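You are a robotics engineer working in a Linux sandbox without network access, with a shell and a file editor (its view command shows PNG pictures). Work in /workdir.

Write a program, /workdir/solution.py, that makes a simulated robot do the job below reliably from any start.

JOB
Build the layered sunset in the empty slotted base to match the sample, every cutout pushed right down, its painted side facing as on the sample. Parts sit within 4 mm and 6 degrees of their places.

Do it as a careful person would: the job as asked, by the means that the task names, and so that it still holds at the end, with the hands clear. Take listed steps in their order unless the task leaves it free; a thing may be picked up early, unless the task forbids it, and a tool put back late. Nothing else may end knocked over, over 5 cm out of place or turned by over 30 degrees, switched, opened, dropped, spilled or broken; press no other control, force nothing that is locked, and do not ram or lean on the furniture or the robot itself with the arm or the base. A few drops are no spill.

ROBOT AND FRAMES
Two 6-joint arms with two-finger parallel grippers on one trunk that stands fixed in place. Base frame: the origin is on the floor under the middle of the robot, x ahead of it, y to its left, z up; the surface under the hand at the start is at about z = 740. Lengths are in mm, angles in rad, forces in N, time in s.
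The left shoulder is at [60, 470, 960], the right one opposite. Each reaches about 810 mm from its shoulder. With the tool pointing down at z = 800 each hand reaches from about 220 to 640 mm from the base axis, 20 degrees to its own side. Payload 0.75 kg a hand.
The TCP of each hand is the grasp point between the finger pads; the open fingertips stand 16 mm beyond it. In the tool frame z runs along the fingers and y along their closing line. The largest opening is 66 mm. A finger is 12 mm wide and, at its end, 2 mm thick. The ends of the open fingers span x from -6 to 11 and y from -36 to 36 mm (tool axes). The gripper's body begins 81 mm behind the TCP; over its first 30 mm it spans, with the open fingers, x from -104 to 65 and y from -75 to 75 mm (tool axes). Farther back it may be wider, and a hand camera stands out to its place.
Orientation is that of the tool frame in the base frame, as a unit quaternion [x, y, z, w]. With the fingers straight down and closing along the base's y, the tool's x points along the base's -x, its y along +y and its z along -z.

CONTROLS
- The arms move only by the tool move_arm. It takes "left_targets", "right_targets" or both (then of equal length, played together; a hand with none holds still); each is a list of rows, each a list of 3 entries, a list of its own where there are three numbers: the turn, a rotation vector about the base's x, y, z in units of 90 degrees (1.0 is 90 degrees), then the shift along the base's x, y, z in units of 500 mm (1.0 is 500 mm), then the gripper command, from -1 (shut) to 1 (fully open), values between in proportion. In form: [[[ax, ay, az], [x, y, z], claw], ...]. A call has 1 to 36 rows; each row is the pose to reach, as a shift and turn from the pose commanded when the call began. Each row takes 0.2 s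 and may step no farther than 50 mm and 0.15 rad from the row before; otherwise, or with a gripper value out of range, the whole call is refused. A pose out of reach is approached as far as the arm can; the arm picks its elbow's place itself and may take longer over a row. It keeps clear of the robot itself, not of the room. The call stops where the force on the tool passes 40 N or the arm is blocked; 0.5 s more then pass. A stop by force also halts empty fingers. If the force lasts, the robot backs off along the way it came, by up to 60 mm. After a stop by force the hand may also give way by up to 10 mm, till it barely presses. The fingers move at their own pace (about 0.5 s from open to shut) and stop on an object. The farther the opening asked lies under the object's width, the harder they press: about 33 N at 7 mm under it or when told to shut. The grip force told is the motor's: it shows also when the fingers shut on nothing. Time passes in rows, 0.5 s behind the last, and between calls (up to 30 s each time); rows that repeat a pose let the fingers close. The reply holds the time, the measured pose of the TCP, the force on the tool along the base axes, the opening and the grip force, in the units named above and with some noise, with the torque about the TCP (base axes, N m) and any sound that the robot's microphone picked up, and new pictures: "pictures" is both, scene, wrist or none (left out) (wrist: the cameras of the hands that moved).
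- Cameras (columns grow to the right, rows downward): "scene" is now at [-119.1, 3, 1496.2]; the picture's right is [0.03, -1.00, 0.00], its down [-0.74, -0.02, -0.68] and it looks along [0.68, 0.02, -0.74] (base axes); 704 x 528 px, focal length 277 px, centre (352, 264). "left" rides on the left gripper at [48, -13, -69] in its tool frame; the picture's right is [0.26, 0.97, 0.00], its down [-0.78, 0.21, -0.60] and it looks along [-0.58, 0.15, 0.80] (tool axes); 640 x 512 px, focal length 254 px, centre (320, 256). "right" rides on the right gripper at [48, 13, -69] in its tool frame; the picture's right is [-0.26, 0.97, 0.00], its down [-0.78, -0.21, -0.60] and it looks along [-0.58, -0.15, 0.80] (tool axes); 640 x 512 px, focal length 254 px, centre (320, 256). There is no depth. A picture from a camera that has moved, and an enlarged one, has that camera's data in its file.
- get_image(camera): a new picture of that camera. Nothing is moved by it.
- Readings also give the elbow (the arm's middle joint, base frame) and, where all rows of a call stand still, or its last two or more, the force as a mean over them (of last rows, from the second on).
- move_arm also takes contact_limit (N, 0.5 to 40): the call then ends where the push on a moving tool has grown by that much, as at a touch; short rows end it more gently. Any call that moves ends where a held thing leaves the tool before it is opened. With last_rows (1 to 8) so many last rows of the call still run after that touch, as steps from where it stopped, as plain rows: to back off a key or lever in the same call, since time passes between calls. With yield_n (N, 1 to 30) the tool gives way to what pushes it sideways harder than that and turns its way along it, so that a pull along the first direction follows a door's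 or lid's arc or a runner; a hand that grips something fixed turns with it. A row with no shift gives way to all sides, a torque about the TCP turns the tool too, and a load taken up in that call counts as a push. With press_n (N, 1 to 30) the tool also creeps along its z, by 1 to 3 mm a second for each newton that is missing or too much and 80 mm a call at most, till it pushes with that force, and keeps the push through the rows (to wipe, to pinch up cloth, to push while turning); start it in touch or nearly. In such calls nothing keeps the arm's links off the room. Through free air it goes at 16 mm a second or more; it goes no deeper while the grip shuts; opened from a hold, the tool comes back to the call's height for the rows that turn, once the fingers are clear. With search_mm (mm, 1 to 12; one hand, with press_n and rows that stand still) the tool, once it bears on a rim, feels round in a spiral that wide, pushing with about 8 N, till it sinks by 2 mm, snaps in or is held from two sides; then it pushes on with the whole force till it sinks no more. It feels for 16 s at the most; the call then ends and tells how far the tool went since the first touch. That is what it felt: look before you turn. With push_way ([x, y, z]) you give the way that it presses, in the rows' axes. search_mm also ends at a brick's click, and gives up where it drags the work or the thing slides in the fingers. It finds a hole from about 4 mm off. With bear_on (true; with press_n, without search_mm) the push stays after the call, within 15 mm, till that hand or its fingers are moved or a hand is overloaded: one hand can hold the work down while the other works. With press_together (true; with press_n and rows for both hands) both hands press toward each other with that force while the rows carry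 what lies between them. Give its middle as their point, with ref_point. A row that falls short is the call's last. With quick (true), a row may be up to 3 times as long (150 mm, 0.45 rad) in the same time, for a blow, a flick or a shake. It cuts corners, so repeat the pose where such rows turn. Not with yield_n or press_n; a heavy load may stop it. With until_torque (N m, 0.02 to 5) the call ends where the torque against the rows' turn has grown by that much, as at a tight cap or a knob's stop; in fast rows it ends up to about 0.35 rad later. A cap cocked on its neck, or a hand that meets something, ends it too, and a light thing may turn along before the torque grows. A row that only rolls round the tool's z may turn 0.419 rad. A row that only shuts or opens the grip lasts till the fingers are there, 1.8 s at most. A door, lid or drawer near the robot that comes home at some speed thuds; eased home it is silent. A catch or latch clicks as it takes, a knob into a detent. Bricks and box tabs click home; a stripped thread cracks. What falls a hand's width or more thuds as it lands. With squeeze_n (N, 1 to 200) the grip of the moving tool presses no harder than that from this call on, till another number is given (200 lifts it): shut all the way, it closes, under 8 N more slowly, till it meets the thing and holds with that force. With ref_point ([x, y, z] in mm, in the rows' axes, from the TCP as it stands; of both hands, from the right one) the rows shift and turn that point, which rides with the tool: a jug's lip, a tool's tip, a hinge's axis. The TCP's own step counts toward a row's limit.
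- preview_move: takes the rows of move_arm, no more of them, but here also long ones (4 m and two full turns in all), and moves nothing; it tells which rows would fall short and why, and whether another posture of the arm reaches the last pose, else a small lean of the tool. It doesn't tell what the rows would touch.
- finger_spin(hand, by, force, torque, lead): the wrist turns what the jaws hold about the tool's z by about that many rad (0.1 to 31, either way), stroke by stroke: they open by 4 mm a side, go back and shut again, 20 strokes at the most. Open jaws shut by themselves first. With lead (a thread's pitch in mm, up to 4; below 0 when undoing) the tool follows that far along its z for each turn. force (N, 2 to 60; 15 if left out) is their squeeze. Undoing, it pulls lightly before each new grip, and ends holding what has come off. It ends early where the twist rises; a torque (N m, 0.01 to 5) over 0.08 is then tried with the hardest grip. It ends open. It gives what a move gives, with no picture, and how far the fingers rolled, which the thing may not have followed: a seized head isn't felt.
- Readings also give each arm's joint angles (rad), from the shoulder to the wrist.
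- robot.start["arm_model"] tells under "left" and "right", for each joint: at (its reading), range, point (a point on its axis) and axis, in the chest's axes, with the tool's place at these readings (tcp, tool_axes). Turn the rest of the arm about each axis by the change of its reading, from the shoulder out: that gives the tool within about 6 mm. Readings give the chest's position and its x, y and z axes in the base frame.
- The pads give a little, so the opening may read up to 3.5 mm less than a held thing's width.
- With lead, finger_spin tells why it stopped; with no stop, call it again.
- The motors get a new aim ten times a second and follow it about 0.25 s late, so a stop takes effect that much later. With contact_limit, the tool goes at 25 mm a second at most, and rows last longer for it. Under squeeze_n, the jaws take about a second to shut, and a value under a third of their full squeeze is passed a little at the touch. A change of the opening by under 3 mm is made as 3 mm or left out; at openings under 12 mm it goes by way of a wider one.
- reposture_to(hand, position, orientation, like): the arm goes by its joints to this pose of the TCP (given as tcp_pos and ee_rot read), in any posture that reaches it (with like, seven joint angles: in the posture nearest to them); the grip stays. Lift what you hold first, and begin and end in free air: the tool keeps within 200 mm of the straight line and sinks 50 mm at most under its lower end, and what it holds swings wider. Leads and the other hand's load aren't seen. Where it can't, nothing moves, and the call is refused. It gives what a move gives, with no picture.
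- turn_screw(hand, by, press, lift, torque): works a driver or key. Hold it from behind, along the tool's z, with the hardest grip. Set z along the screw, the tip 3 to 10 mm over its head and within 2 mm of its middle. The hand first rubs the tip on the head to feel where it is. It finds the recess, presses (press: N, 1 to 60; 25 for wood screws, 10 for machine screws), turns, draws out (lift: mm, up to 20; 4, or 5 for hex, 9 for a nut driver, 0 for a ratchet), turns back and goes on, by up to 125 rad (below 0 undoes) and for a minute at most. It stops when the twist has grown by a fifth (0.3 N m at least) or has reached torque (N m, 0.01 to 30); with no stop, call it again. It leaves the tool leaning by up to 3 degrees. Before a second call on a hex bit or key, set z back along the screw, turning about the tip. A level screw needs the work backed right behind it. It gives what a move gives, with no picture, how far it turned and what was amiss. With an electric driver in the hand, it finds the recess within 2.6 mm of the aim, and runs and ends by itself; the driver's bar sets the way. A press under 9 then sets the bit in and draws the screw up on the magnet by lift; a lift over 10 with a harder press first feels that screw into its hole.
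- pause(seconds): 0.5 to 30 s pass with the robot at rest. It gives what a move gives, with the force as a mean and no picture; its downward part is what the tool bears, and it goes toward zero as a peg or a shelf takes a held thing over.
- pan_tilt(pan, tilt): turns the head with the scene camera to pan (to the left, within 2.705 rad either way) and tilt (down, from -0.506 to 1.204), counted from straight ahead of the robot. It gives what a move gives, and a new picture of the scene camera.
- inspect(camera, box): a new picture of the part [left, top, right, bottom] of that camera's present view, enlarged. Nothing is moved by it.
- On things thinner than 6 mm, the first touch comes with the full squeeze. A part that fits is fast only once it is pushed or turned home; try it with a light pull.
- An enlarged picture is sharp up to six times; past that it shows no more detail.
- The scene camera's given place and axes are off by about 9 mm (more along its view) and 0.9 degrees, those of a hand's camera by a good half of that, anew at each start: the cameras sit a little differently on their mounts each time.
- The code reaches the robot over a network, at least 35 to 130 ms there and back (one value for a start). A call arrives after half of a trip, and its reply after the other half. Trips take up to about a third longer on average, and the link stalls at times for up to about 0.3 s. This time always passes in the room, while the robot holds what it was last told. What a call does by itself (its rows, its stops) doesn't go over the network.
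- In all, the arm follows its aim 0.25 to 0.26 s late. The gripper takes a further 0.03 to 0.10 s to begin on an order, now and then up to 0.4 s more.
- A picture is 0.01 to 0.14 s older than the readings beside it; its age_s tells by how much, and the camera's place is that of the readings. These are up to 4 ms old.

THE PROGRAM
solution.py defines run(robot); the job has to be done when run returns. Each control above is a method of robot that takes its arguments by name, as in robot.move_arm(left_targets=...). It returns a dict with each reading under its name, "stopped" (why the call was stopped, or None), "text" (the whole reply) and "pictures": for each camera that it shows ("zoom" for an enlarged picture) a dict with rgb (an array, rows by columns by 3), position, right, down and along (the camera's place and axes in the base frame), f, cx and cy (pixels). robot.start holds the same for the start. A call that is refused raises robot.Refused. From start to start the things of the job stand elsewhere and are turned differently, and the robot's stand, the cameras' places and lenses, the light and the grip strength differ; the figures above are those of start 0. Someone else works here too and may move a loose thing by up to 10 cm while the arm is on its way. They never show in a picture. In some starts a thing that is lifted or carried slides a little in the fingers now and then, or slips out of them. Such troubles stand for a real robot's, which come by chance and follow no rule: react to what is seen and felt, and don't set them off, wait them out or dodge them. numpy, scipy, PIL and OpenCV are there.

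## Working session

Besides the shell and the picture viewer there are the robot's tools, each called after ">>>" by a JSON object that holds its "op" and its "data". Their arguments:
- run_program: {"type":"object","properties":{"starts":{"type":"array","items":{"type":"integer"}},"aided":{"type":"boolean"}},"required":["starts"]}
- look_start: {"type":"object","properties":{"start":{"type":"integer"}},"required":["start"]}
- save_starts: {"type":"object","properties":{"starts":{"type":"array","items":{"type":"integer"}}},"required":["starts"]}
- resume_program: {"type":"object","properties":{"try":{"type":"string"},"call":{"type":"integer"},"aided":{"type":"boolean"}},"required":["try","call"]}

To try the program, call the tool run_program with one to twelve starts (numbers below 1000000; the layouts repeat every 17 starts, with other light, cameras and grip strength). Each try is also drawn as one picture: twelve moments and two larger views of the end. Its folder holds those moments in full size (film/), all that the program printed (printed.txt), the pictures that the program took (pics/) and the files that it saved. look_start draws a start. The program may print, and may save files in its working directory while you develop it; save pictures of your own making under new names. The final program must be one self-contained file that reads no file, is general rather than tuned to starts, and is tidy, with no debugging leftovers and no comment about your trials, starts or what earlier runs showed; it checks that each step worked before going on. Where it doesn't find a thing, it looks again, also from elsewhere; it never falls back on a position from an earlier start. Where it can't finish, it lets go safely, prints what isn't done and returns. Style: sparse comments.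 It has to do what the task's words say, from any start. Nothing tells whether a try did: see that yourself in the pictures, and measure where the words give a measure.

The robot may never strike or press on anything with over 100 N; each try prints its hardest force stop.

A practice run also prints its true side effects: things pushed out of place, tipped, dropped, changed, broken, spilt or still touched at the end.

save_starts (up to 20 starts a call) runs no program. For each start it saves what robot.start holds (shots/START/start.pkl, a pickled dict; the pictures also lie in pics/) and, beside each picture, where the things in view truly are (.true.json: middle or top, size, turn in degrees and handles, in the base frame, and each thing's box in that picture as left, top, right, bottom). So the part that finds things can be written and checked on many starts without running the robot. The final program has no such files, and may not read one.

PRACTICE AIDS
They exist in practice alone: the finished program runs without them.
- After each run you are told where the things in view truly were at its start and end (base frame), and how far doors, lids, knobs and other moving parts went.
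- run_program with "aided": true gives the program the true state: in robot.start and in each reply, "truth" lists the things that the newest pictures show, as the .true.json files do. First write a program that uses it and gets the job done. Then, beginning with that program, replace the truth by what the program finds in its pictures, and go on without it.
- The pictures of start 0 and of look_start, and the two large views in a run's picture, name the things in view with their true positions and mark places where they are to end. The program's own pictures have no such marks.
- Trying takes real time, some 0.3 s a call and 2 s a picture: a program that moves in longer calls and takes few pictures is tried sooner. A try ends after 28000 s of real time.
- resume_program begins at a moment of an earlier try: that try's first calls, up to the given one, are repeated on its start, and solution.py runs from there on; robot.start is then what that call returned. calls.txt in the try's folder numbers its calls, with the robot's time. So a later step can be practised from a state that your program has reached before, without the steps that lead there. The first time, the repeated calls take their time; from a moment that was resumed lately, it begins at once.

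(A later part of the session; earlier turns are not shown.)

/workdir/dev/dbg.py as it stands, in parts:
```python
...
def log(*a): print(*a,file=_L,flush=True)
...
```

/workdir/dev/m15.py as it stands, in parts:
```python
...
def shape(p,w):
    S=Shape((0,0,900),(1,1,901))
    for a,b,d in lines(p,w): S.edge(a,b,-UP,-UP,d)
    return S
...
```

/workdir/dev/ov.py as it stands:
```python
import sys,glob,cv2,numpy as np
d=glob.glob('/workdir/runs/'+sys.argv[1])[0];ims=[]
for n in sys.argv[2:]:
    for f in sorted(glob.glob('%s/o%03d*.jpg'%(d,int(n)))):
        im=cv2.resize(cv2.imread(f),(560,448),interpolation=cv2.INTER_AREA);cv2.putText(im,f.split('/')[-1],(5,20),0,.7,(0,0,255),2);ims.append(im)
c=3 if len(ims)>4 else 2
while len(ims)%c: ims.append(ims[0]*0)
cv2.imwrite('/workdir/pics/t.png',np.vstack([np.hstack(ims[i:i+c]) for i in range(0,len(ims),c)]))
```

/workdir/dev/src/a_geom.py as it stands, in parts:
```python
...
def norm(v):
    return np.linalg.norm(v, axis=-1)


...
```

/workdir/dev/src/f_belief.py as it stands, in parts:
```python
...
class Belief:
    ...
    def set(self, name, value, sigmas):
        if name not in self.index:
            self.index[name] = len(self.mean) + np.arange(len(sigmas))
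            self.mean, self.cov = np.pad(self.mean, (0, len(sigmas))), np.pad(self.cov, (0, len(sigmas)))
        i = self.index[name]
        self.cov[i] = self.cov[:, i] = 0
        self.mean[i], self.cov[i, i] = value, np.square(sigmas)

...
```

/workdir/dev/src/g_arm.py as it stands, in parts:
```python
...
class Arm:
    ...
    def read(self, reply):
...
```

```bash
cd /workdir/runs; sed -n '/^PICK tall pine/,/TROUBLE #305/p' 039_start12/log.txt | cut -c1-140 | tail -8; echo; sed -n '/^SLIDE \[316.6/,/TROUBLE #179/p' 039_start13/log.txt | grep -v " piece \|scores\|scene" | cut -c1-200 | head -90
```

```text
   #301 sight tall pine from place 4 of block 1 1.00 n87 [-0.2  2.4  1.6  1.7 -0.3  5.5]
  #302 l n7 miss [0.6 0.2 0.1] [  1  -4   7   1 -10   1] [ 0  1  1 -1 -1  1] 
   #302 sight tall pine from place 4 of block 1 0.70 n110 [ 0.2  0.4 -0.6  0.3 -0.1 -0. ]
  #303 l n5 miss [ 1.4 -0.7  0.9] [ -2   4 -11   7   8  -2] [ 1  1  1 -1 -1 -1] 
   #303 sight tall pine from place 4 of block 1 0.66 n128 [ 0.   0.   0.  -0.1 -0.2 -0.3]
    GRASP [ 0.9  1.  -0.9] [1.5, -0.9, 1.7]
  #305 l n6 miss [ -4.7   4.2 -13.2] [-1 26  1  3 11  8] [ 0 -1 -1  1  1 -1] 
TROUBLE #305 the base is not where it was

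SLIDE [316.6 206.2 177.6] -> [330.6  94.2 197.6]
  HANDLE left [-79.7  67.5   0. ] [0.09, 0.0, -1.0] 5
  #146 l n13 miss [-0.9 -0.3 -0.2] [-3 -1  2  3 -1 -7] [ 1  1 -1 -1  1  1] 
   #146 sight base 0.89 n437 [-0.5  0.1 -0.4  0.1  0.2  0.1]
  #147 l n9 miss [ 1.1 -0.2  1.4] [ 2 -4  2 -3 -4  3] [ 1  1  1 -1 -1  1] 
   #147 sight base 0.97 n329 [-1.   0.4 -0.3 -0.2  0.1 -0. ]
  #148 l n3 miss [ 0.1  2.  -0.3] [2 1 0 4 6 0] [-1  1  1  1 -1  1] 
  #149 l n3 miss [ 0.6 -0.5  0.5] [-1  3 -8  4  8 -6] [-1  1  1 -1 -1  1] 
  #150 l n5 miss [ 0.2 -0.3  1. ] [-1 -3  2  1 -3  0] [ 1  1  1 -1 -1  1] 
   #150 sight base 0.98 n190 [-0.3 -0.1 -0.1  0.1  0.1 -0. ]
    HOOK [-0.   0.4 -6.1] [-1.2, 0.2, 6.0]
  #151 l n3 miss [-0.   0.8 -0.6] [ 1  2 -2  2  4  1] [0 0 0 0 0 0] 
    GRIP 13.6
  #152 l n6 miss [ 6.  -6.4  1.3] [  3   2  -9 -12 -26   9] [-1  1 -1 -1  1 -1] 
   #152 sight base 0.97 n153 [-0.3 -0.3 -0.   0.1  0.  -0.9]
  #152 draw lag [ 6.2 -6.1 -0.8] [ 0.2  0.3 -2.2  1.8  1.   0.9] [-80.5  66.3  -6.8] 13.6 [-4.1, 6.3, 0.1] [0.09, 0.0, -0.27]
  #153 l n6 miss [ 0.4 -9.   1.3] [ -5  -1  -3 -20 -25  22] [-1  1 -1 -1  1 -1] 
   #153 sight base 1.00 n160 [-3.1 -4.1 -0.   0.   0.  -3. ]
  #153 draw lag [ 3.8 -3.3 -3.9] [ 2.8  4.  -1.4  1.9  0.4  3. ] [-81.1  66.4  -6.7] 13.8 [-4.2, 6.5, -0.3] [0.18, 0.09, -0.46]
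  #154 l n6 miss [-6.4 -8.1  0.6] [-16  -3   4  -8 -10  20] [-1  1 -1 -1  1 -1] 
   #154 sight base 0.99 n175 [ -8.7 -11.   -0.3   0.1   0.1  -8.1]
  #154 draw lag [ 1.4  6.9 -9.9] [ 6.8 11.6 -0.3  0.8  0.1  8.1] [-82.6  66.5  -7.3] 15.2 [-14.6, 14.7, 6.1] [0.04, -0.07, -0.61]
TROUBLE #155 a move was stopped: stopped in row 7 (left hand): the force on the tool passed its limit at 40 N (the readings are from after the stop); the commanded pose is now the measured one
  #155 l n6 miss [-13.7   2.8  -0.4] [-25 -12  26  28  24  94] [0 0 0 0 0 0] stopped in row 7 (left hand): the force on the tool passed its limit at 40 N (the readings are from after the stop); the co
  #156 l n2 miss [ 0.3 -1.5  1.4] [  1   3 -11  -6   8  -5] [0 0 0 0 0 0] 
  #157 l n4 miss [ 3.8 -4.5  6.4] [  1   2 -27  -5  10 -25] [ 0 -1 -1  0  1 -1] 
SLID [328.5 129.2 182.7]
  #158 l n28 miss [ 3.2 -4.9 12.1] [-52  -3 -39  25  10 -72] [ 1 -1  1  1  1 -1] 
SURVEY [('base', array([331.1, 115.9, 183.5])), ('block 1', array([393.8, 426.6, -64. ])), ('block 2', array([ 396.7, -122. ,  -66.6])), ('sample', array([741.5,  83.4, -81. ]))] 215.0
SLIDE [331.1 115.9 183.5] -> [345.1  87.9 203.5]
  HANDLE left [-80.3  67.5   0. ] [-0.09, 0.0, -1.0] 3
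  #160 l n20 miss [ 1.3 -0.2  1.6] [ -2  18 -37   9  31   5] [-1  1 -1  1 -1 -1] 
   #160 sight base 0.77 n337 [ 0.   0.   0.6 -0.1 -0.2  0. ]
  #161 l n9 miss [2.1 3.3 0. ] [  5  -8  15   5 -12   0] [ 1  1  1  1 -1 -1] 
   #161 sight base 0.85 n279 [ 0.6 -0.1  0.2  0.  -0.2  0.1]
  #162 l n3 miss [-0.7  0.1 -0. ] [ 0 -2  5 -2 -3 -2] [-1  1  1 -1 -1 -1] 
  #163 l n5 miss [-0.4 -0.4 -1.9] [  0   9 -12  -4  10   0] [ 0  1 -1  1 -1  0] 
   #163 sight base 0.97 n236 [-0.   0.3  0.7 -0.1 -0.1  0.1]
    HOOK [ 0.6  0.2 -9.3] [-4.5, 4.3, 1.0]
  #164 l n3 miss [ 0.   0.3 -0. ] [ 0  0 -1  0  2  1] [0 0 0 0 0 0] 
    GRIP 13.6
  #165 l n6 miss [15.   9.1 -0.8] [ 18   6  -6  36 -10   9] [ 1  1 -1  1  1 -1] 
   #165 sight base 0.95 n210 [ 0.4  0.6  0.4 -0.1 -0.  -0.5]
  #165 draw lag [14.7  8.9 -0.8] [-0.4 -0.6 -2.7 -0.5  1.8  0.5] [-81.   66.1  -9. ] 13.6 [-6.1, 5.4, -0.7] [-0.05, -0.1, -0.24]
  #166 l n6 miss [-2.2 -6.8  0. ] [ -4   5 -11 -19  -6  11] [-1  1 -1  1  1 -1] 
   #166 sight base 0.98 n201 [-8.4 -9.4  0.2 -0.  -0.1 -7.1]
  #166 draw lag [ 2.   5.7 -7.6] [ 6.9 10.   0.5  0.9 -0.8  7.1] [-81.3  66.   -7.9] 15.0 [-4.6, 8.1, -0.4] [0.02, -0.05, -0.47]
  #167 l n6 miss [ 1.1  5.8 -0.6] [ -2   7 -11  27  27  20] [ 1 -1  1  1  1 -1] 
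   #167 sight base 0.96 n214 [-1.6 -1.7 -0.4 -0.1 -0.  -1.1]
  #167 draw lag [ 2.7 10.6 -2.8] [ 1.5  1.8  0.3 -1.9  0.9  1.2] [-81.2  65.9  -8.1] 13.6 [2.0, -6.2, -1.5] [-0.22, -0.06, -0.38]
  #168 l n2 miss [3.1 3.6 1.6] [ 7 -4  2  4  3 -8] [0 0 0 0 0 0] 
  #169 l n4 miss [-0.4  1.1 -5.3] [  0  17 -14   2  11   1] [ 0 -1 -1 -1  1  1] 
SLID [347.7  98.5 200.7]
FETCH hill left hold [-20.   0.  20.] z [-0.17, 0.0, -0.98] D 272 cpu 100
  #170 l n25 miss [ 1.5 -1.1 -0.7] [-3  5 -3 -1 -3 -1] [ 1 -1  1  1 -1 -1] 
   #170 sight block 1 0.86 n407 [ 0.2 -0.9  0.1 -0.3  0.2 -0. ]
  #171 l n8 miss [ 1.  -0.2  2.5] [  3  -2 -11 -10  18  13] [-1  1  1  1 -1 -1] 
   #171 sight block 1 0.94 n474 [ 0.3 -0.2  0.  -0.2 -0.   0. ]
  #172 l n5 miss [-0.7  0.9 -0.1] [ 3  1 -1 -1  4  1] [-1  1  1  1 -1 -1] 
   #172 sight block 1 0.93 n396 [-0.2  0.1  0.2  0.   0.   0. ]
    GRASP [-0.8  0.3  0.4] [-0.1, 0.8, 3.4]
  #174 l n6 miss [ 1.8  0.3 -0.5] [ 3  5 -4 -1 -3 -1] [ 0 -1 -1 -1  1  1] 
   #174 sight block 1 0.98 n292 [-0.1  0.2  0.  -0.2 -0.   0. ]
 INSERT hill D 462
  #175 l n26 miss [ 3.6 -0.2  0.6] [ 4  5 -9  2 -3  1] [-1  1 -1  1 -1  1] 
   #175 sight base 0.99 n135 [-0.6 -1.5 -0.  -0.  -0.   0.7]
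  #176 l n9 miss [-0.6  1.1  1. ] [ 1 -1 -2 -1  9 -4] [-1  1  1  1 -1 -1] 
   #176 sight base 0.62 n293 [ 0.2 -0.2  0.4 -0.1 -0.1  0. ]
   #176 TAB [[0.3, 1.3, 19.3], [0.3, 1.0, 19.3]] [-0.5 -0.  -0.3] w 4.8 F [-0.5, 0.7, 1.6]
  #177 l n3 miss [0.5 0.6 0.4] [ 1 -1  0  1  1 -4] [ 1  1  1  1 -1 -1] 
    HOVER [[-0.7, -0.4, 3.9], [-0.7, -0.1, 3.9]]
  #178 l n5 miss [ 0.2  0.1 -1.2] [ 2  4 -4 -6  3  3] [ 0  1  1  1 -1 -1] 
   #178 sight base 0.56 n308 [ 0.2 -0.  -0.  -0.1 -0.   0. ]
   #178 TAB [[-0.3, 0.0, -8.1], [-0.3, 0.1, -7.8]] [-0.  -0.3  0.1] w 4.8 F [0.1, 0.3, 1.9]
  #179 l n3 miss [-0.3  0.5 -0.2] [ 2  1 -3 -7  5  5] [-1  1  1  1 -1 -1] 
TROUBLE #179 the base is not where it was
```

```bash
cd /workdir/dev; python3 ov.py 039_start13 150 154 159 160 176 179
```

```text
(no output)
```

View /workdir/pics/t.png

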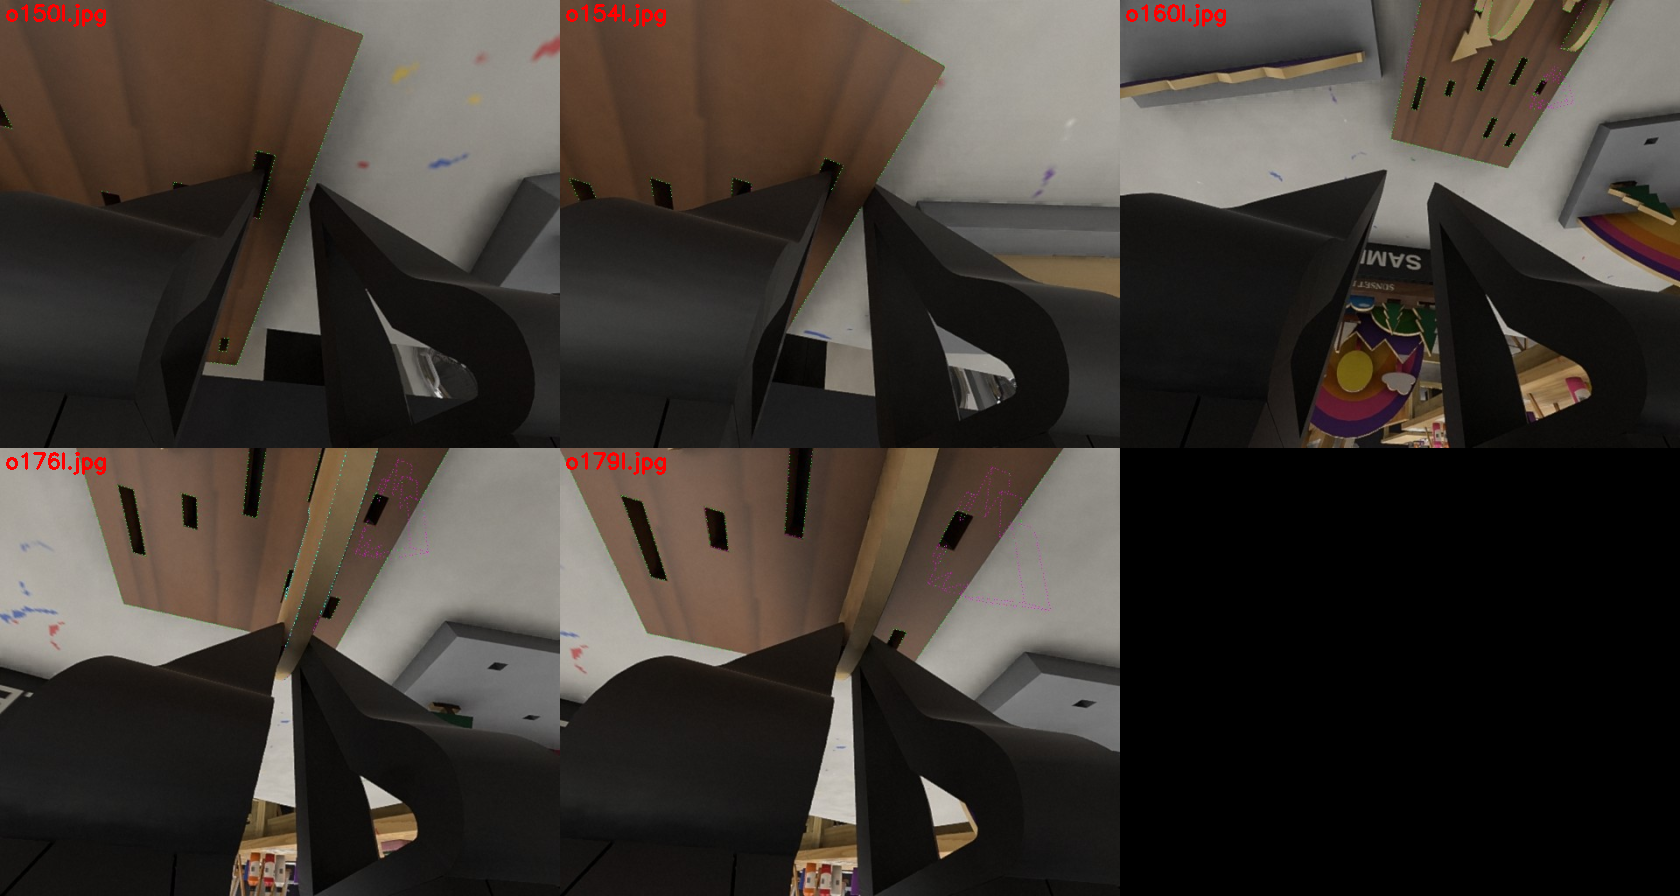

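```bash
cd /workdir/dev; grep -n "sight base" ../runs/039_start13/log.txt | awk '{printf "%s %s/%s  ", $2,$5,$6}' | cut -c1-1100; echo; grep -E "^(DROP|FETCH|SLID)" ../runs/039_start13/log.txt | head -12 | cut -c1-60;  ls ../runs/039_start13/pics | grep -c . ; ls ../runs/039_start13/pics | grep scene | head -20 | tr '\n' ' '; sed -n '150,160p' ../runs/039_start13/calls.txt | cut -c1-200; python3 ov.py 039_start13 109 144 146 147
```

```text
#14 0.89/n340  #14 1.00/n287  #23 0.98/n317  #23 0.99/n275  #25 1.00/n262  #26 0.94/n306  #28 0.99/n209  #30 0.98/n169  #31 0.98/n177  #32 0.99/n183  #33 0.96/n168  #42 1.00/n237  #43 1.00/n276  #45 0.99/n258  #46 0.99/n252  #49 0.91/n372  #62 0.91/n281  #65 0.90/n229  #84 0.90/n223  #85 0.95/n319  #90 0.96/n320  #91 0.95/n316  #94 0.89/n441  #108 0.85/n337  #110 0.91/n464  #118 0.89/n149  #119 0.87/n515  #124 0.92/n507  #125 0.92/n502  #128 0.80/n619  #134 0.87/n332  #135 0.85/n439  #137 0.86/n472  #140 0.83/n464  #145 0.84/n581  #146 0.89/n437  #147 0.97/n329  #150 0.98/n190  #152 0.97/n153  #153 1.00/n160  #154 0.99/n175  #160 0.77/n337  #161 0.85/n279  #163 0.97/n236  #165 0.95/n210  #166 0.98/n201  #167 0.96/n214  #175 0.99/n135  #176 0.62/n293  #178 0.56/n308  #179 0.51/n290  #182 1.00/n140  #183 0.63/n290  #187 0.57/n309  #188 0.51/n290  #207 0.90/n417  #208 0.83/n616  #212 0.89/n615  #213 0.88/n584  #216 0.82/n720  #222 0.84/n428  #223 0.80/n310  #228 0.93/n315  #231 0.95/n309  #236 0.84/n636  #242 0.78/n367  #243 0.76/n443  #248 0.75/n460  #249 0.73/n452  #252 0.76/n468  #25

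SLIDE [434.8 129.7 176.3] -> [322.8 199.7 176.3]
SLID [318.1 207.5 177.3]
FETCH short pine left hold [ 0.  0. 32.] z [-0.05, 0.0, -1.0
FETCH sun left hold [ 0.  0. 80.] z [0.41, 0.0, -0.91] D 513
DROP sun 20 40
FETCH wave left hold [-48.   0.   8.] z [0.41, 0.0, -0.91] D
DROP wave 34 43
FETCH sailboat left hold [ 0.  0. 36.] z [0.62, 0.0, -0.79] 
FETCH cloud left hold [ 0.  0. 81.] z [0.05, 0.0, -1.0] D 33
SLIDE [316.6 206.2 177.6] -> [330.6  94.2 197.6]
SLID [328.5 129.2 182.7]
SLIDE [331.1 115.9 183.5] -> [345.1  87.9 203.5]
1288
000_scene.json 000_scene.png 004_scene.json 004_scene.png 079_scene.json 079_scene.png 1098_scene.json 1098_scene.png 1109_scene.json 1109_scene.png 1205_scene.json 1205_scene.png 135_scene.json 135_scene.png 194_scene.json 194_scene.png 218_scene.json 218_scene.png 227_scene.json 227_scene.png 150 412.5 s move_arm
151 414.0 s move_arm
152 416.0 s move_arm
153 418.5 s move_arm
154 420.9 s move_arm
155 423.5 s move_arm
156 424.7 s move_arm
157 426.2 s move_arm
158 432.6 s move_arm
159 433.7 s pan_tilt
160 441.6 s move_arm
```

View /workdir/pics/t.png

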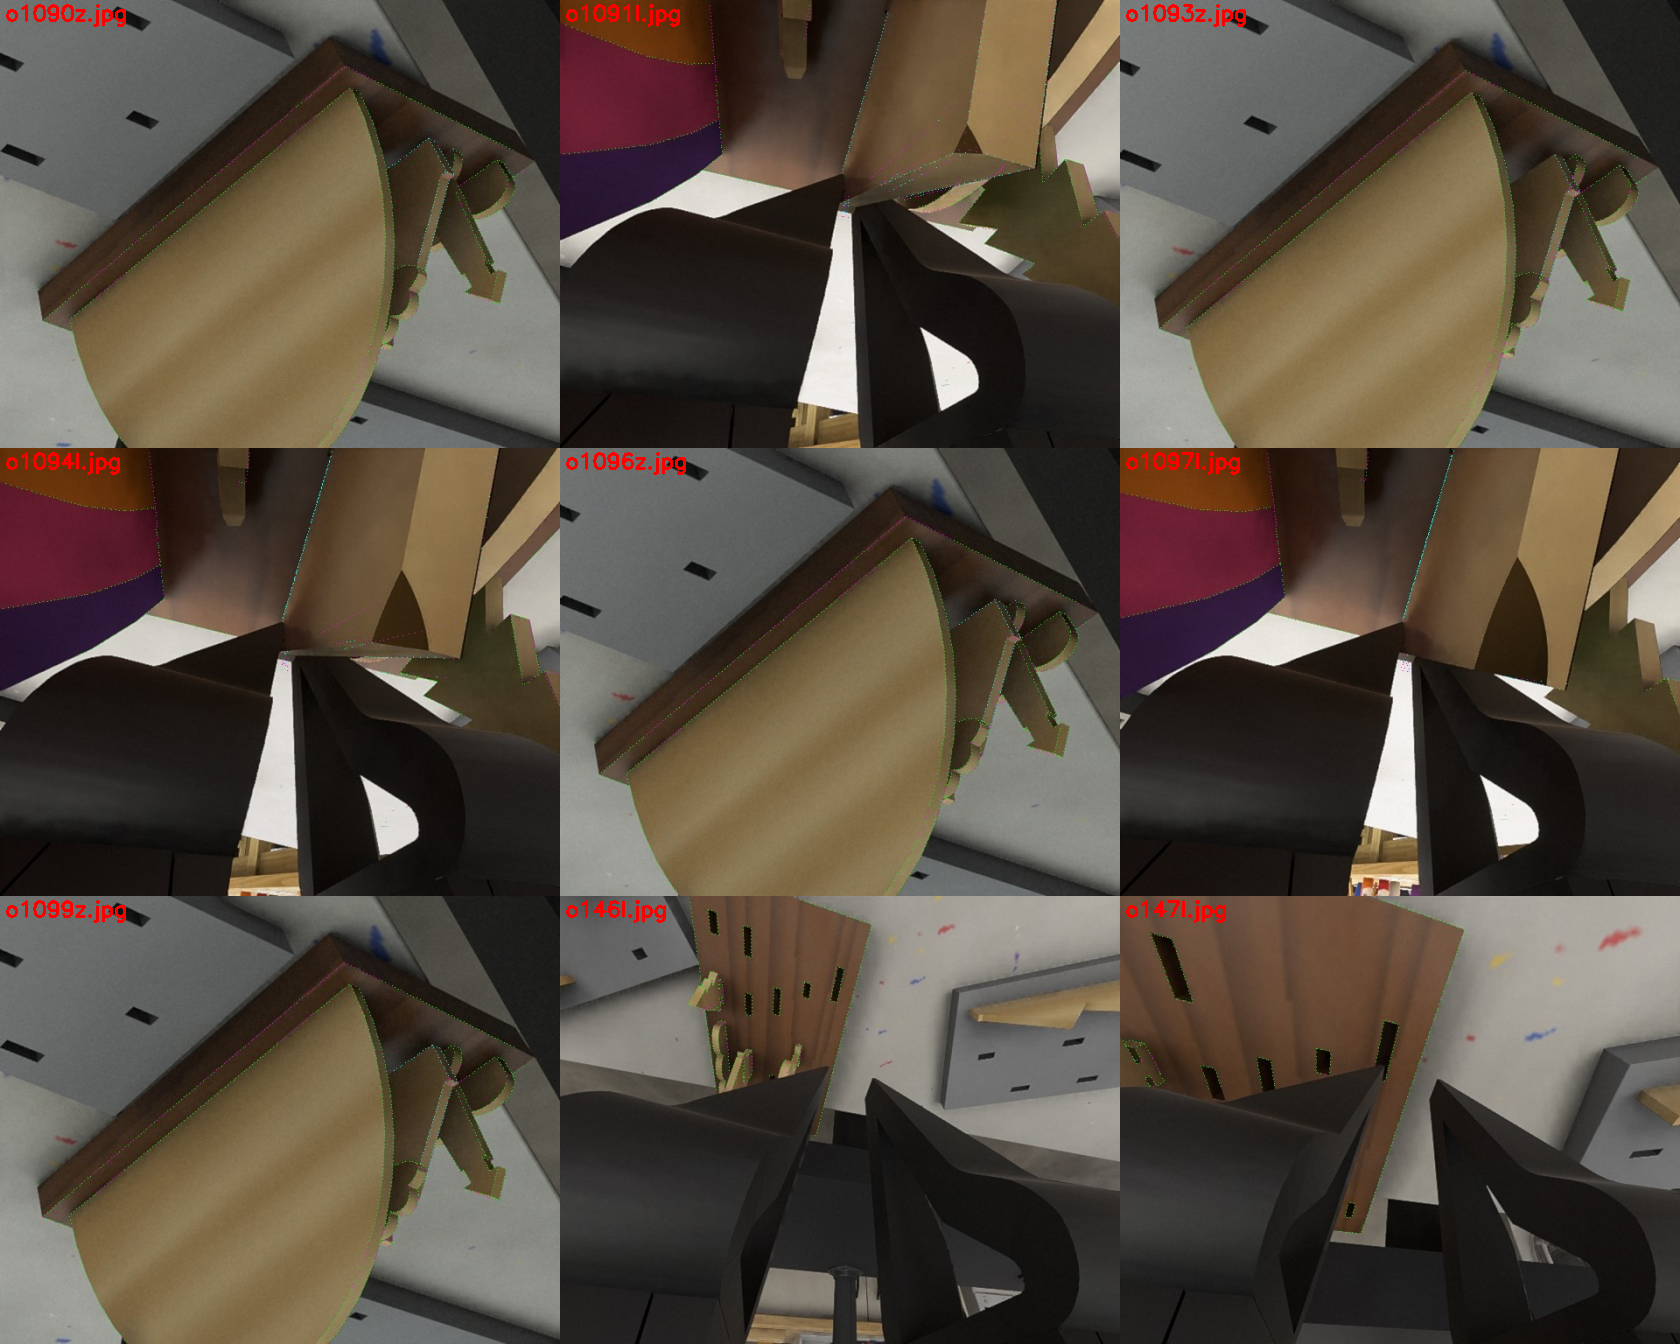

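```bash
cd /workdir/dev; sed -i "s/o%03d\*.jpg/o%03d[a-z].jpg/" ov.py; cat > /workdir/solution.py <<'E'
import cv2
def run(robot):
    r=robot.pan_tilt(pan=0.1,tilt=0.95)
    for t in r['truth']: print(t['name'],t['centre'],t.get('yaw'),t.get('tilt'))
    robot.inspect(camera='scene',box=[220,180,440,345])
    robot.get_image(camera='right')
E
```

```text
(no output)
```

>>> {"op": "resume_program", "data": {"try": "039_start13", "call": 154, "aided": true}}

```text
start 13: the program ran to its end; ended at 422 s after 3 calls; force stops 0; side effects: bay base is still touched; picture: runs/040_start13/film.png
truly, at the start (base frame, mm): slotted base middle [430.0, 125.0, 752.0], turned 176.0 degrees; sky panel middle [441.0, 447.0, 828.0], turned -64.0 degrees; lighthouse cutout middle [349.0, 508.0, 793.0], turned -64.0 degrees; cloud cutout middle [387.0, 432.0, 804.0], turned -64.0 degrees; tall pine cutout middle [429.0, 347.0, 791.0], turned -64.0 degrees; hill cutout middle [318.0, 448.0, 773.0], turned -64.0 degrees; short pine cutout middle [377.0, 327.0, 779.0], turned -64.0 degrees; mountain cutout middle [443.0, -106.0, 788.0], turned -66.0 degrees; sun cutout middle [357.0, -46.0, 804.0], turned -66.0 degrees; sailboat cutout middle [393.0, -128.0, 788.0], turned -66.0 degrees; cloud cutout middle [429.0, -210.0, 804.0], turned -66.0 degrees; wave cutout middle [343.0, -150.0, 763.0], turned -66.0 degrees; drying block middle [393.0, -128.0, 750.0], turned -66.0 degrees; drying block middle [391.0, 423.0, 750.0], turned -64.0 degrees; glued sunset sample middle [736.0, 80.0, 862.0], turned -81.0 degrees
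truly, at the end (base frame, mm): slotted base middle [324.0, 128.0, 751.0], turned -177.0 degrees; sky panel middle [440.0, 448.0, 828.0], turned -64.0 degrees; lighthouse cutout middle [349.0, 510.0, 793.0], turned -64.0 degrees; cloud cutout middle [257.0, 97.0, 806.0], turned -177.0 degrees; tall pine cutout middle [428.0, 348.0, 791.0], turned -64.0 degrees; hill cutout middle [317.0, 450.0, 773.0], turned -64.0 degrees; short pine cutout middle [367.0, 186.0, 782.0], turned -177.0 degrees; mountain cutout middle [442.0, -102.0, 788.0], turned -67.0 degrees; sun cutout middle [325.0, 100.0, 807.0], turned -178.0 degrees; sailboat cutout middle [296.0, 155.0, 791.0], turned -177.0 degrees; cloud cutout middle [427.0, -207.0, 804.0], turned -67.0 degrees; wave cutout middle [269.0, 181.0, 766.0], turned -177.0 degrees; drying block middle [391.0, -124.0, 750.0], turned -67.0 degrees; glued sunset sample middle [736.0, 80.0, 862.0], turned -81.0 degrees; drying block middle [391.0, 424.0, 750.0], turned -64.0 degrees
slotted base [324.0, 128.0, 751.0] -177.0 1
sky panel [440.0, 448.0, 828.0] -64.0 0
lighthouse cutout [349.0, 510.0, 793.0] -64.0 0
cloud cutout [257.0, 97.0, 806.0] -177.0 1
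tall pine cutout [428.0, 348.0, 791.0] -64.0 0
hill cutout [317.0, 450.0, 773.0] -64.0 0
short pine cutout [367.0, 186.0, 782.0] -177.0 1
mountain cutout [442.0, -102.0, 788.0] -67.0 0
sun cutout [325.0, 100.0, 807.0] -178.0 1
sailboat cutout [296.0, 155.0, 791.0] -177.0 1
cloud cutout [427.0, -207.0, 804.0] -67.0 0
wave cutout [269.0, 181.0, 766.0] -177.0 1
drying block [391.0, -124.0, 750.0] -67.0 0
glued sunset sample [736.0, 80.0, 862.0] -81.0 0
drying block [391.0, 424.0, 750.0] -64.0 0
```

```bash
cd /workdir/runs/040_start13; ls pics | tail -8; python3 -c "
import cv2,glob,numpy as np
f=sorted(glob.glob('pics/*zoom*.png')+glob.glob('pics/*right.png'))[-2:];print(f)
ims=[cv2.imread(x) for x in f];ims=[cv2.resize(i,(int(i.shape[1]*600/i.shape[0]),600)) for i in ims]
cv2.imwrite('/workdir/pics/t.png',(255*(np.hstack(ims)/255.)**.7).astype(np.uint8))"
```

```text
191_left.json
191_left.png
192_scene.json
192_scene.png
193_zoom.json
193_zoom.png
194_right.json
194_right.png
['pics/193_zoom.png', 'pics/194_right.png']
```

View /workdir/pics/t.png

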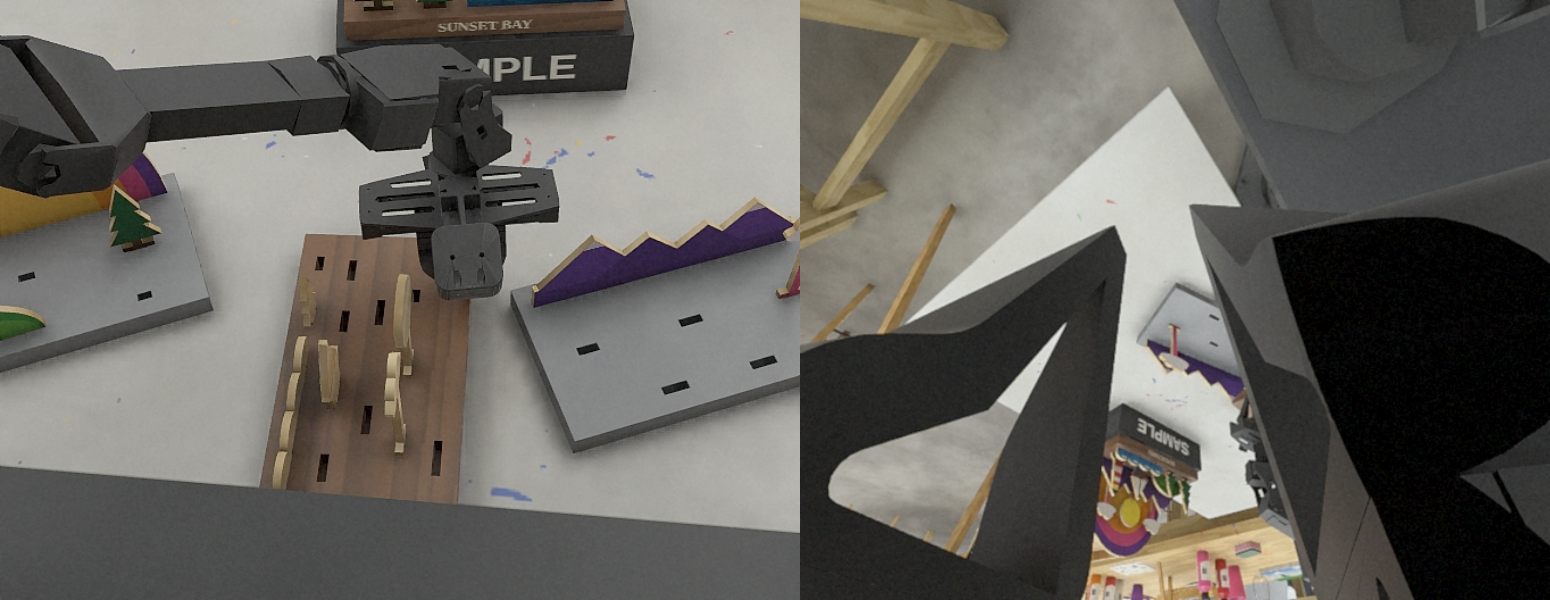

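```bash
cd /workdir/runs/039_start13; python3 -c "
import cv2,glob,numpy as np
ims=[cv2.imread('o%03dl.jpg'%n)[250:512,150:520] for n in (146,150,152,153)]
ims=[cv2.resize(i,None,fx=2,fy=2,interpolation=cv2.INTER_CUBIC) for i in ims]
cv2.imwrite('/workdir/pics/t.png',(255*(np.vstack([np.hstack(ims[:2]),np.hstack(ims[2:])])/255.)**.55).astype(np.uint8))"
```

```text
(no output)
```

View /workdir/pics/t.png

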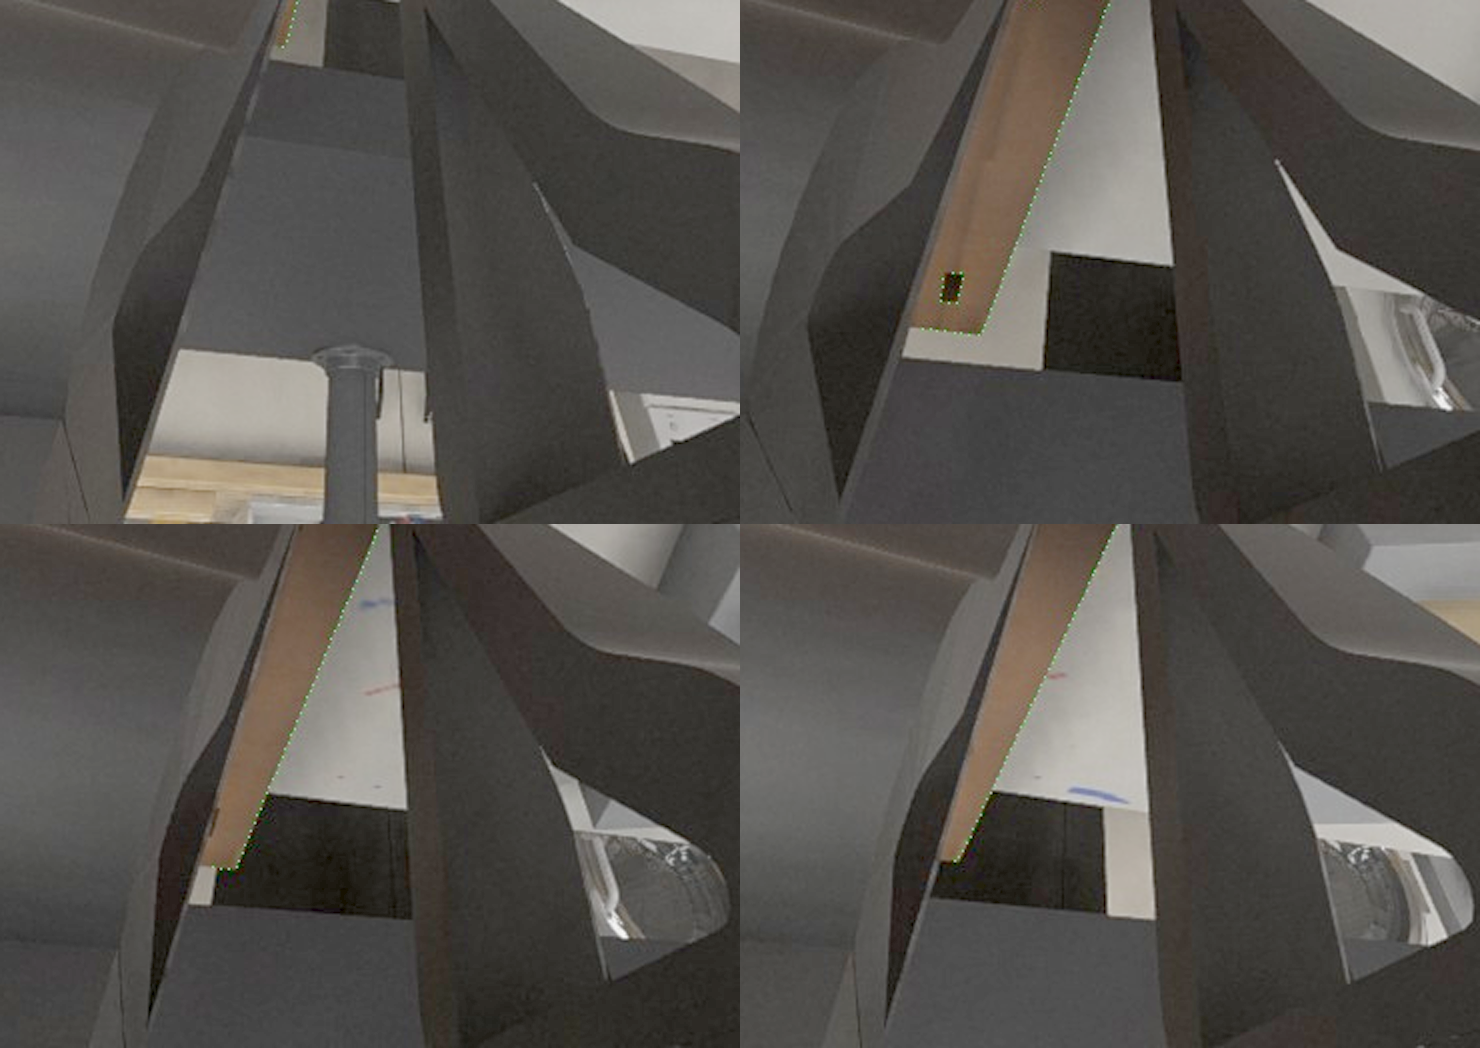

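```bash
cd /workdir/dev; cat > m42.py <<'E'
import glob,re,numpy as np
def arr(s): return np.array(s.strip('[]').replace(',',' ').split(),float)
def near(s): return s[0]-130*abs(np.cos(np.radians(s[2])))-73*abs(np.sin(np.radians(s[2])))
seen=set()
for f in sorted(glob.glob('/workdir/runs/03[1-9]*/log.txt')):
    t=open(f).read();n=0
    for m in re.finditer(r'SLIDE (\[.*?\]) -> (\[.*?\])\n((?:.*\n)*?)SLID (\[.*?\])',t):
        n+=1;a,b,c=arr(m[1]),arr(m[2]),arr(m[4])
        d=re.findall(r'draw lag (\[.*?\]) \[.*?\] \[.*?\] ([\d.]+) (\[.*?\])',m[3])
        if not d: continue
        F=max(np.linalg.norm(arr(x[2])[:2]) for x in d);lag=max(abs(arr(x[0])[2]) for x in d);w=max(float(x[1]) for x in d)
        if n>1 or F>11 or lag>7: print(f.split('/')[3],n,'near %.0f -> %.0f'%(near(a),near(b)),'turn %.0f'%(b[2]-a[2]),'F %.0f lag %.0f w %.1f'%(F,lag,w),'STOP'*('TROUBLE' in m[3]))
        seen.add((f,n))
print(len(seen))
E
python3 m42.py
```

```text
031_start104 1 near 330 -> 214 turn -30 F 8 lag 8 w 18.6 STOP
035_start7 2 near 327 -> 218 turn 20 F 9 lag 1 w 13.6 
035_start8 2 near 396 -> 200 turn 0 F 11 lag 0 w 13.6 
036_start8 1 near 455 -> 189 turn 0 F 13 lag 3 w 13.6 
039_start13 2 near 184 -> 185 turn 20 F 21 lag 10 w 15.2 STOP
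039_start13 3 near 197 -> 197 turn 20 F 9 lag 8 w 15.0 
45
```

```bash
cd /workdir/runs/039_start13; n=$(grep -n "cannot be drawn back" log.txt | head -1 | cut -d: -f1); sed -n "$((n-32)),${n}p" log.txt | grep -v " piece \|scores\|scene" | cut -c1-170; tail -3 calls.txt; grep -c "no clear way" log.txt; grep TROUBLE log.txt | sed 's/#[0-9]* //' | cut -c1-70 | sort | uniq -c
```

```text
  #1145 l n36 miss [ 0.3 -0.1  0.3] [ 3  3 -4 -6  4  2] [ 1 -1  1 -1  1  1] 
SURVEY [('base', array([ 331.3,   94.9, -158.7])), ('block 1', array([392.6, 424.2, -63.9])), ('block 2', array([ 394.1, -121.5,  -66.2])), ('sample', array([741.3,  80.5
HAND_OVER from left 5.1
    HANG 0 None 0.76/124
    HANG 0 left 0.00/0
    HUNG [ 7.2 -1.3  4.5  1.7 12.5 -1.7]
  #1149 l n30 miss [-0.4 -1.5 -1. ] [-5  4  0  6 -1 -6] [-1  1 -1  1 -1 -1] 
    HANG 0 None 0.94/130
    HANG 0 left 0.00/0
    HUNG [2.2 2.5 1.4 0.8 0.1 0.1]
  #1152 r n22 miss [ 2.8 -0.1 -4.8] [ -6   4  12  -8 -15  10] [ 1  1 -1 -1 -1  1] 
   #1152 sight mountain from place 1 of block 2 0.79 n152 [-0.6 -0.9  0.1  0.2 -0.3 -0.3]
  #1153 r n3 miss [ 0.6 -0.7 -0.9] [ -3  -6  13  -3 -16   7] [-1  1 -1 -1 -1  1] 
   #1153 sight mountain from place 1 of block 2 0.89 n212 [ 1.2 -0.5 -0.3 -0.   0.4  0.2]
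  #1154 r n4 miss [-1.2  1.3 -0.5] [ 1  1 -1  4 -5 -2] [-1  1 -1 -1 -1 -1] 
   #1154 sight mountain from place 1 of block 2 0.84 n218 [-0.4 -0.2 -0.3  0.1 -0.2  0.1]
  #1155 r n1 miss [-0.3  0.2  0.2] [-1 -1  1  5 -4 -3] [ 0 -1  1 -1  1  1] 
    GRASP [-0.   0.3 -0.2] [0.1, 6.0, -0.2]
   TEXT #1158 clock: 2581.4|left_tcp_pos: [335.4, 146.0, 986.7]|left_ee_rot: [-0.323, 0.869, 0.162, 0.338]|left_force: [-1.2, 6.6, -1.5]|left_ft_torque: [-0.08, -0.09, 0.
  #1158 l n6 miss [ 16.6  13.2 -14.3] [ 43  -3  57  12 -61  -9] [-1  1 -1 -1  1  1] 
TROUBLE #1158 the left arm has no clear way
   TEXT #1159 clock: 2582.3|left_tcp_pos: [335.4, 145.8, 986.7]|left_ee_rot: [-0.323, 0.869, 0.161, 0.338]|left_force: [-1.1, 5.3, -1.4]|left_ft_torque: [-0.06, -0.06, -0
TROUBLE #1159 the left arm has no clear way
   TEXT #1160 clock: 2583.2|left_tcp_pos: [335.4, 145.7, 986.8]|left_ee_rot: [-0.323, 0.869, 0.161, 0.338]|left_force: [-1.3, 5.8, -1.4]|left_ft_torque: [-0.08, -0.07, -0
TROUBLE #1160 the left arm has no clear way
   TEXT #1161 clock: 2584.1|left_tcp_pos: [335.4, 145.6, 986.8]|left_ee_rot: [-0.323, 0.869, 0.161, 0.338]|left_force: [-2.2, 5.6, -1.4]|left_ft_torque: [-0.07, -0.13, 0.
TROUBLE #1161 the left arm has no clear way
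   TEXT #1162 clock: 2585.0|left_tcp_pos: [335.4, 145.5, 986.8]|left_ee_rot: [-0.323, 0.869, 0.161, 0.338]|left_force: [-2.1, 3.9, -1.1]|left_ft_torque: [-0.08, -0.06, -0
TROUBLE #1162 the left arm cannot be drawn back
1184 2606.1 s move_arm
1185 2607.1 s move_arm
1186 2608.1 s move_arm
30
      1 TROUBLE a move was stopped: stopped in row 7 (left hand): the force on
      1 TROUBLE not in place: mountain
      1 TROUBLE not in place: short pine, mountain, cloud
      7 TROUBLE the base is not where it was
      1 TROUBLE the cloud has slipped from the fingers
      6 TROUBLE the left arm cannot be drawn back
     24 TROUBLE the left arm has no clear way
      3 TROUBLE the mountain does not go into its slot
      2 TROUBLE the mountain does not sit in its slot
      1 TROUBLE the mountain has slipped from the fingers
      1 TROUBLE the right arm cannot be drawn back
      6 TROUBLE the right arm has no clear way
      2 TROUBLE the short pine is not to be seen
      1 TROUBLE the sky has slipped from the fingers
      1 TROUBLE the sun has slipped from the fingers
      1 TROUBLE the wave has slipped from the fingers
```

```bash
cd /workdir/dev; cat src/e_joints.py; sed -n 1,60p src/d_fingers.py | grep -n "def \|^[A-Z]"; sed -n '/def clearance/,/^$/p' src/d_fingers.py
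```

```text
# ---------------------------------------------------------------- an arm's joints
# Waist, shoulder, elbow, forearm roll, wrist, roll. Poses are counted from the shoulder.

UPPER_ARM, BEND, FOREARM, HAND = np.hypot(300, 60), np.arctan2(60, 300), 300.0, 200.0
AXES = (2, 1, 1, 2, 1, 2)
LINKS = np.array([(0, 0, 0), (60, 0, 300), (0, 0, FOREARM), (0, 0, 0), (0, 0, 0), (0, 0, HAND)], float)
LOWEST, HIGHEST = np.array([-2.9, -1.7, 0.42, -2.9, 0.2, -2.9]), np.array([2.9, 1.15, 2.67, 2.9, 2.12, 2.9])


def frames(q):
    """The frame at the far end of each link; the last is the tool's."""
    chain = [np.eye(4)]
    for k in range(6):
        chain.append(chain[-1] @ about(AXES[k], q[..., k]) @ shift(*LINKS[k]))
    return chain[1:]


def jacobian(q, point):
    chain = frames(q)
    axes = np.array([T[:3, axis] for T, axis in zip(chain, AXES)])
    pivots = np.array([place(T, -link) for T, link in zip(chain, LINKS)])
    return np.c_[np.cross(axes, point - pivots), axes].T


def joints_for(T):
    """Joint angles for tool poses; out of reach, the elbow is straight and so out of its range."""
    x, y, z = np.moveaxis(T[..., :3, 3] - HAND * T[..., :3, 2], -1, 0)
    far = np.sqrt(x * x + y * y + z * z)
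    fold = np.arccos(np.clip((far ** 2 - UPPER_ARM ** 2 - FOREARM ** 2) / (2 * UPPER_ARM * FOREARM), -1, 1))
    lift = np.arctan2(FOREARM * np.sin(fold), UPPER_ARM + FOREARM * np.cos(fold))
    waist, shoulder, elbow = np.arctan2(y, x), np.arctan2(np.hypot(x, y), z) - lift - BEND, fold + BEND
    W = about(1, -shoulder - elbow) @ about(2, -waist) @ T
    return np.stack([waist, shoulder, elbow, np.arctan2(W[..., 1, 2], W[..., 0, 2]), np.arccos(W[..., 2, 2].clip(-1, 1)),
                     np.arctan2(W[..., 2, 1], -W[..., 2, 0])], -1)


def in_range(q, grace=0.0):
    return ((q > LOWEST - grace) & (q < HIGHEST + grace)).all(-1)
4:TIP = shift(4.6, 0, 16)
7:def finger_corners(back, opening, side):
14:def finger_model(opening):
24:def mask_fingers(view, tip, opening):
37:def locate_fingers(shots, nominal):
54:def finger_skin(opening):
def clearance(points, poses, items, enough=25.0):
    """For each item and each of the poses, the least distance from the points to it."""
    least = np.full((len(items), len(poses)), enough)
    middle = (points.min(0) + points.max(0)) / 2
    radius, points = norm(points - middle).max(), points.astype(np.float32)
    for k, (shape, T) in enumerate(items):
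        local = (inv(T) @ poses).astype(np.float32)
        near = shape.gap(place(local, [middle])[:, 0]) < radius + enough
        x, y, z = np.moveaxis(local[near, :3, :3] @ points.T + local[near, :3, 3:], 1, 0)
        low, high = shape.low - enough, shape.high + enough
        close = (z < high[2]) & (y > low[1]) & (y < high[1]) & (x > low[0]) & (x < high[0])
        if close.any():
            gaps = np.full(close.shape, enough)
            gaps[close] = shape.gap(np.c_[x[close], y[close], z[close]])
            least[k, near] = gaps.min(1).clip(None, enough)
    return least
```

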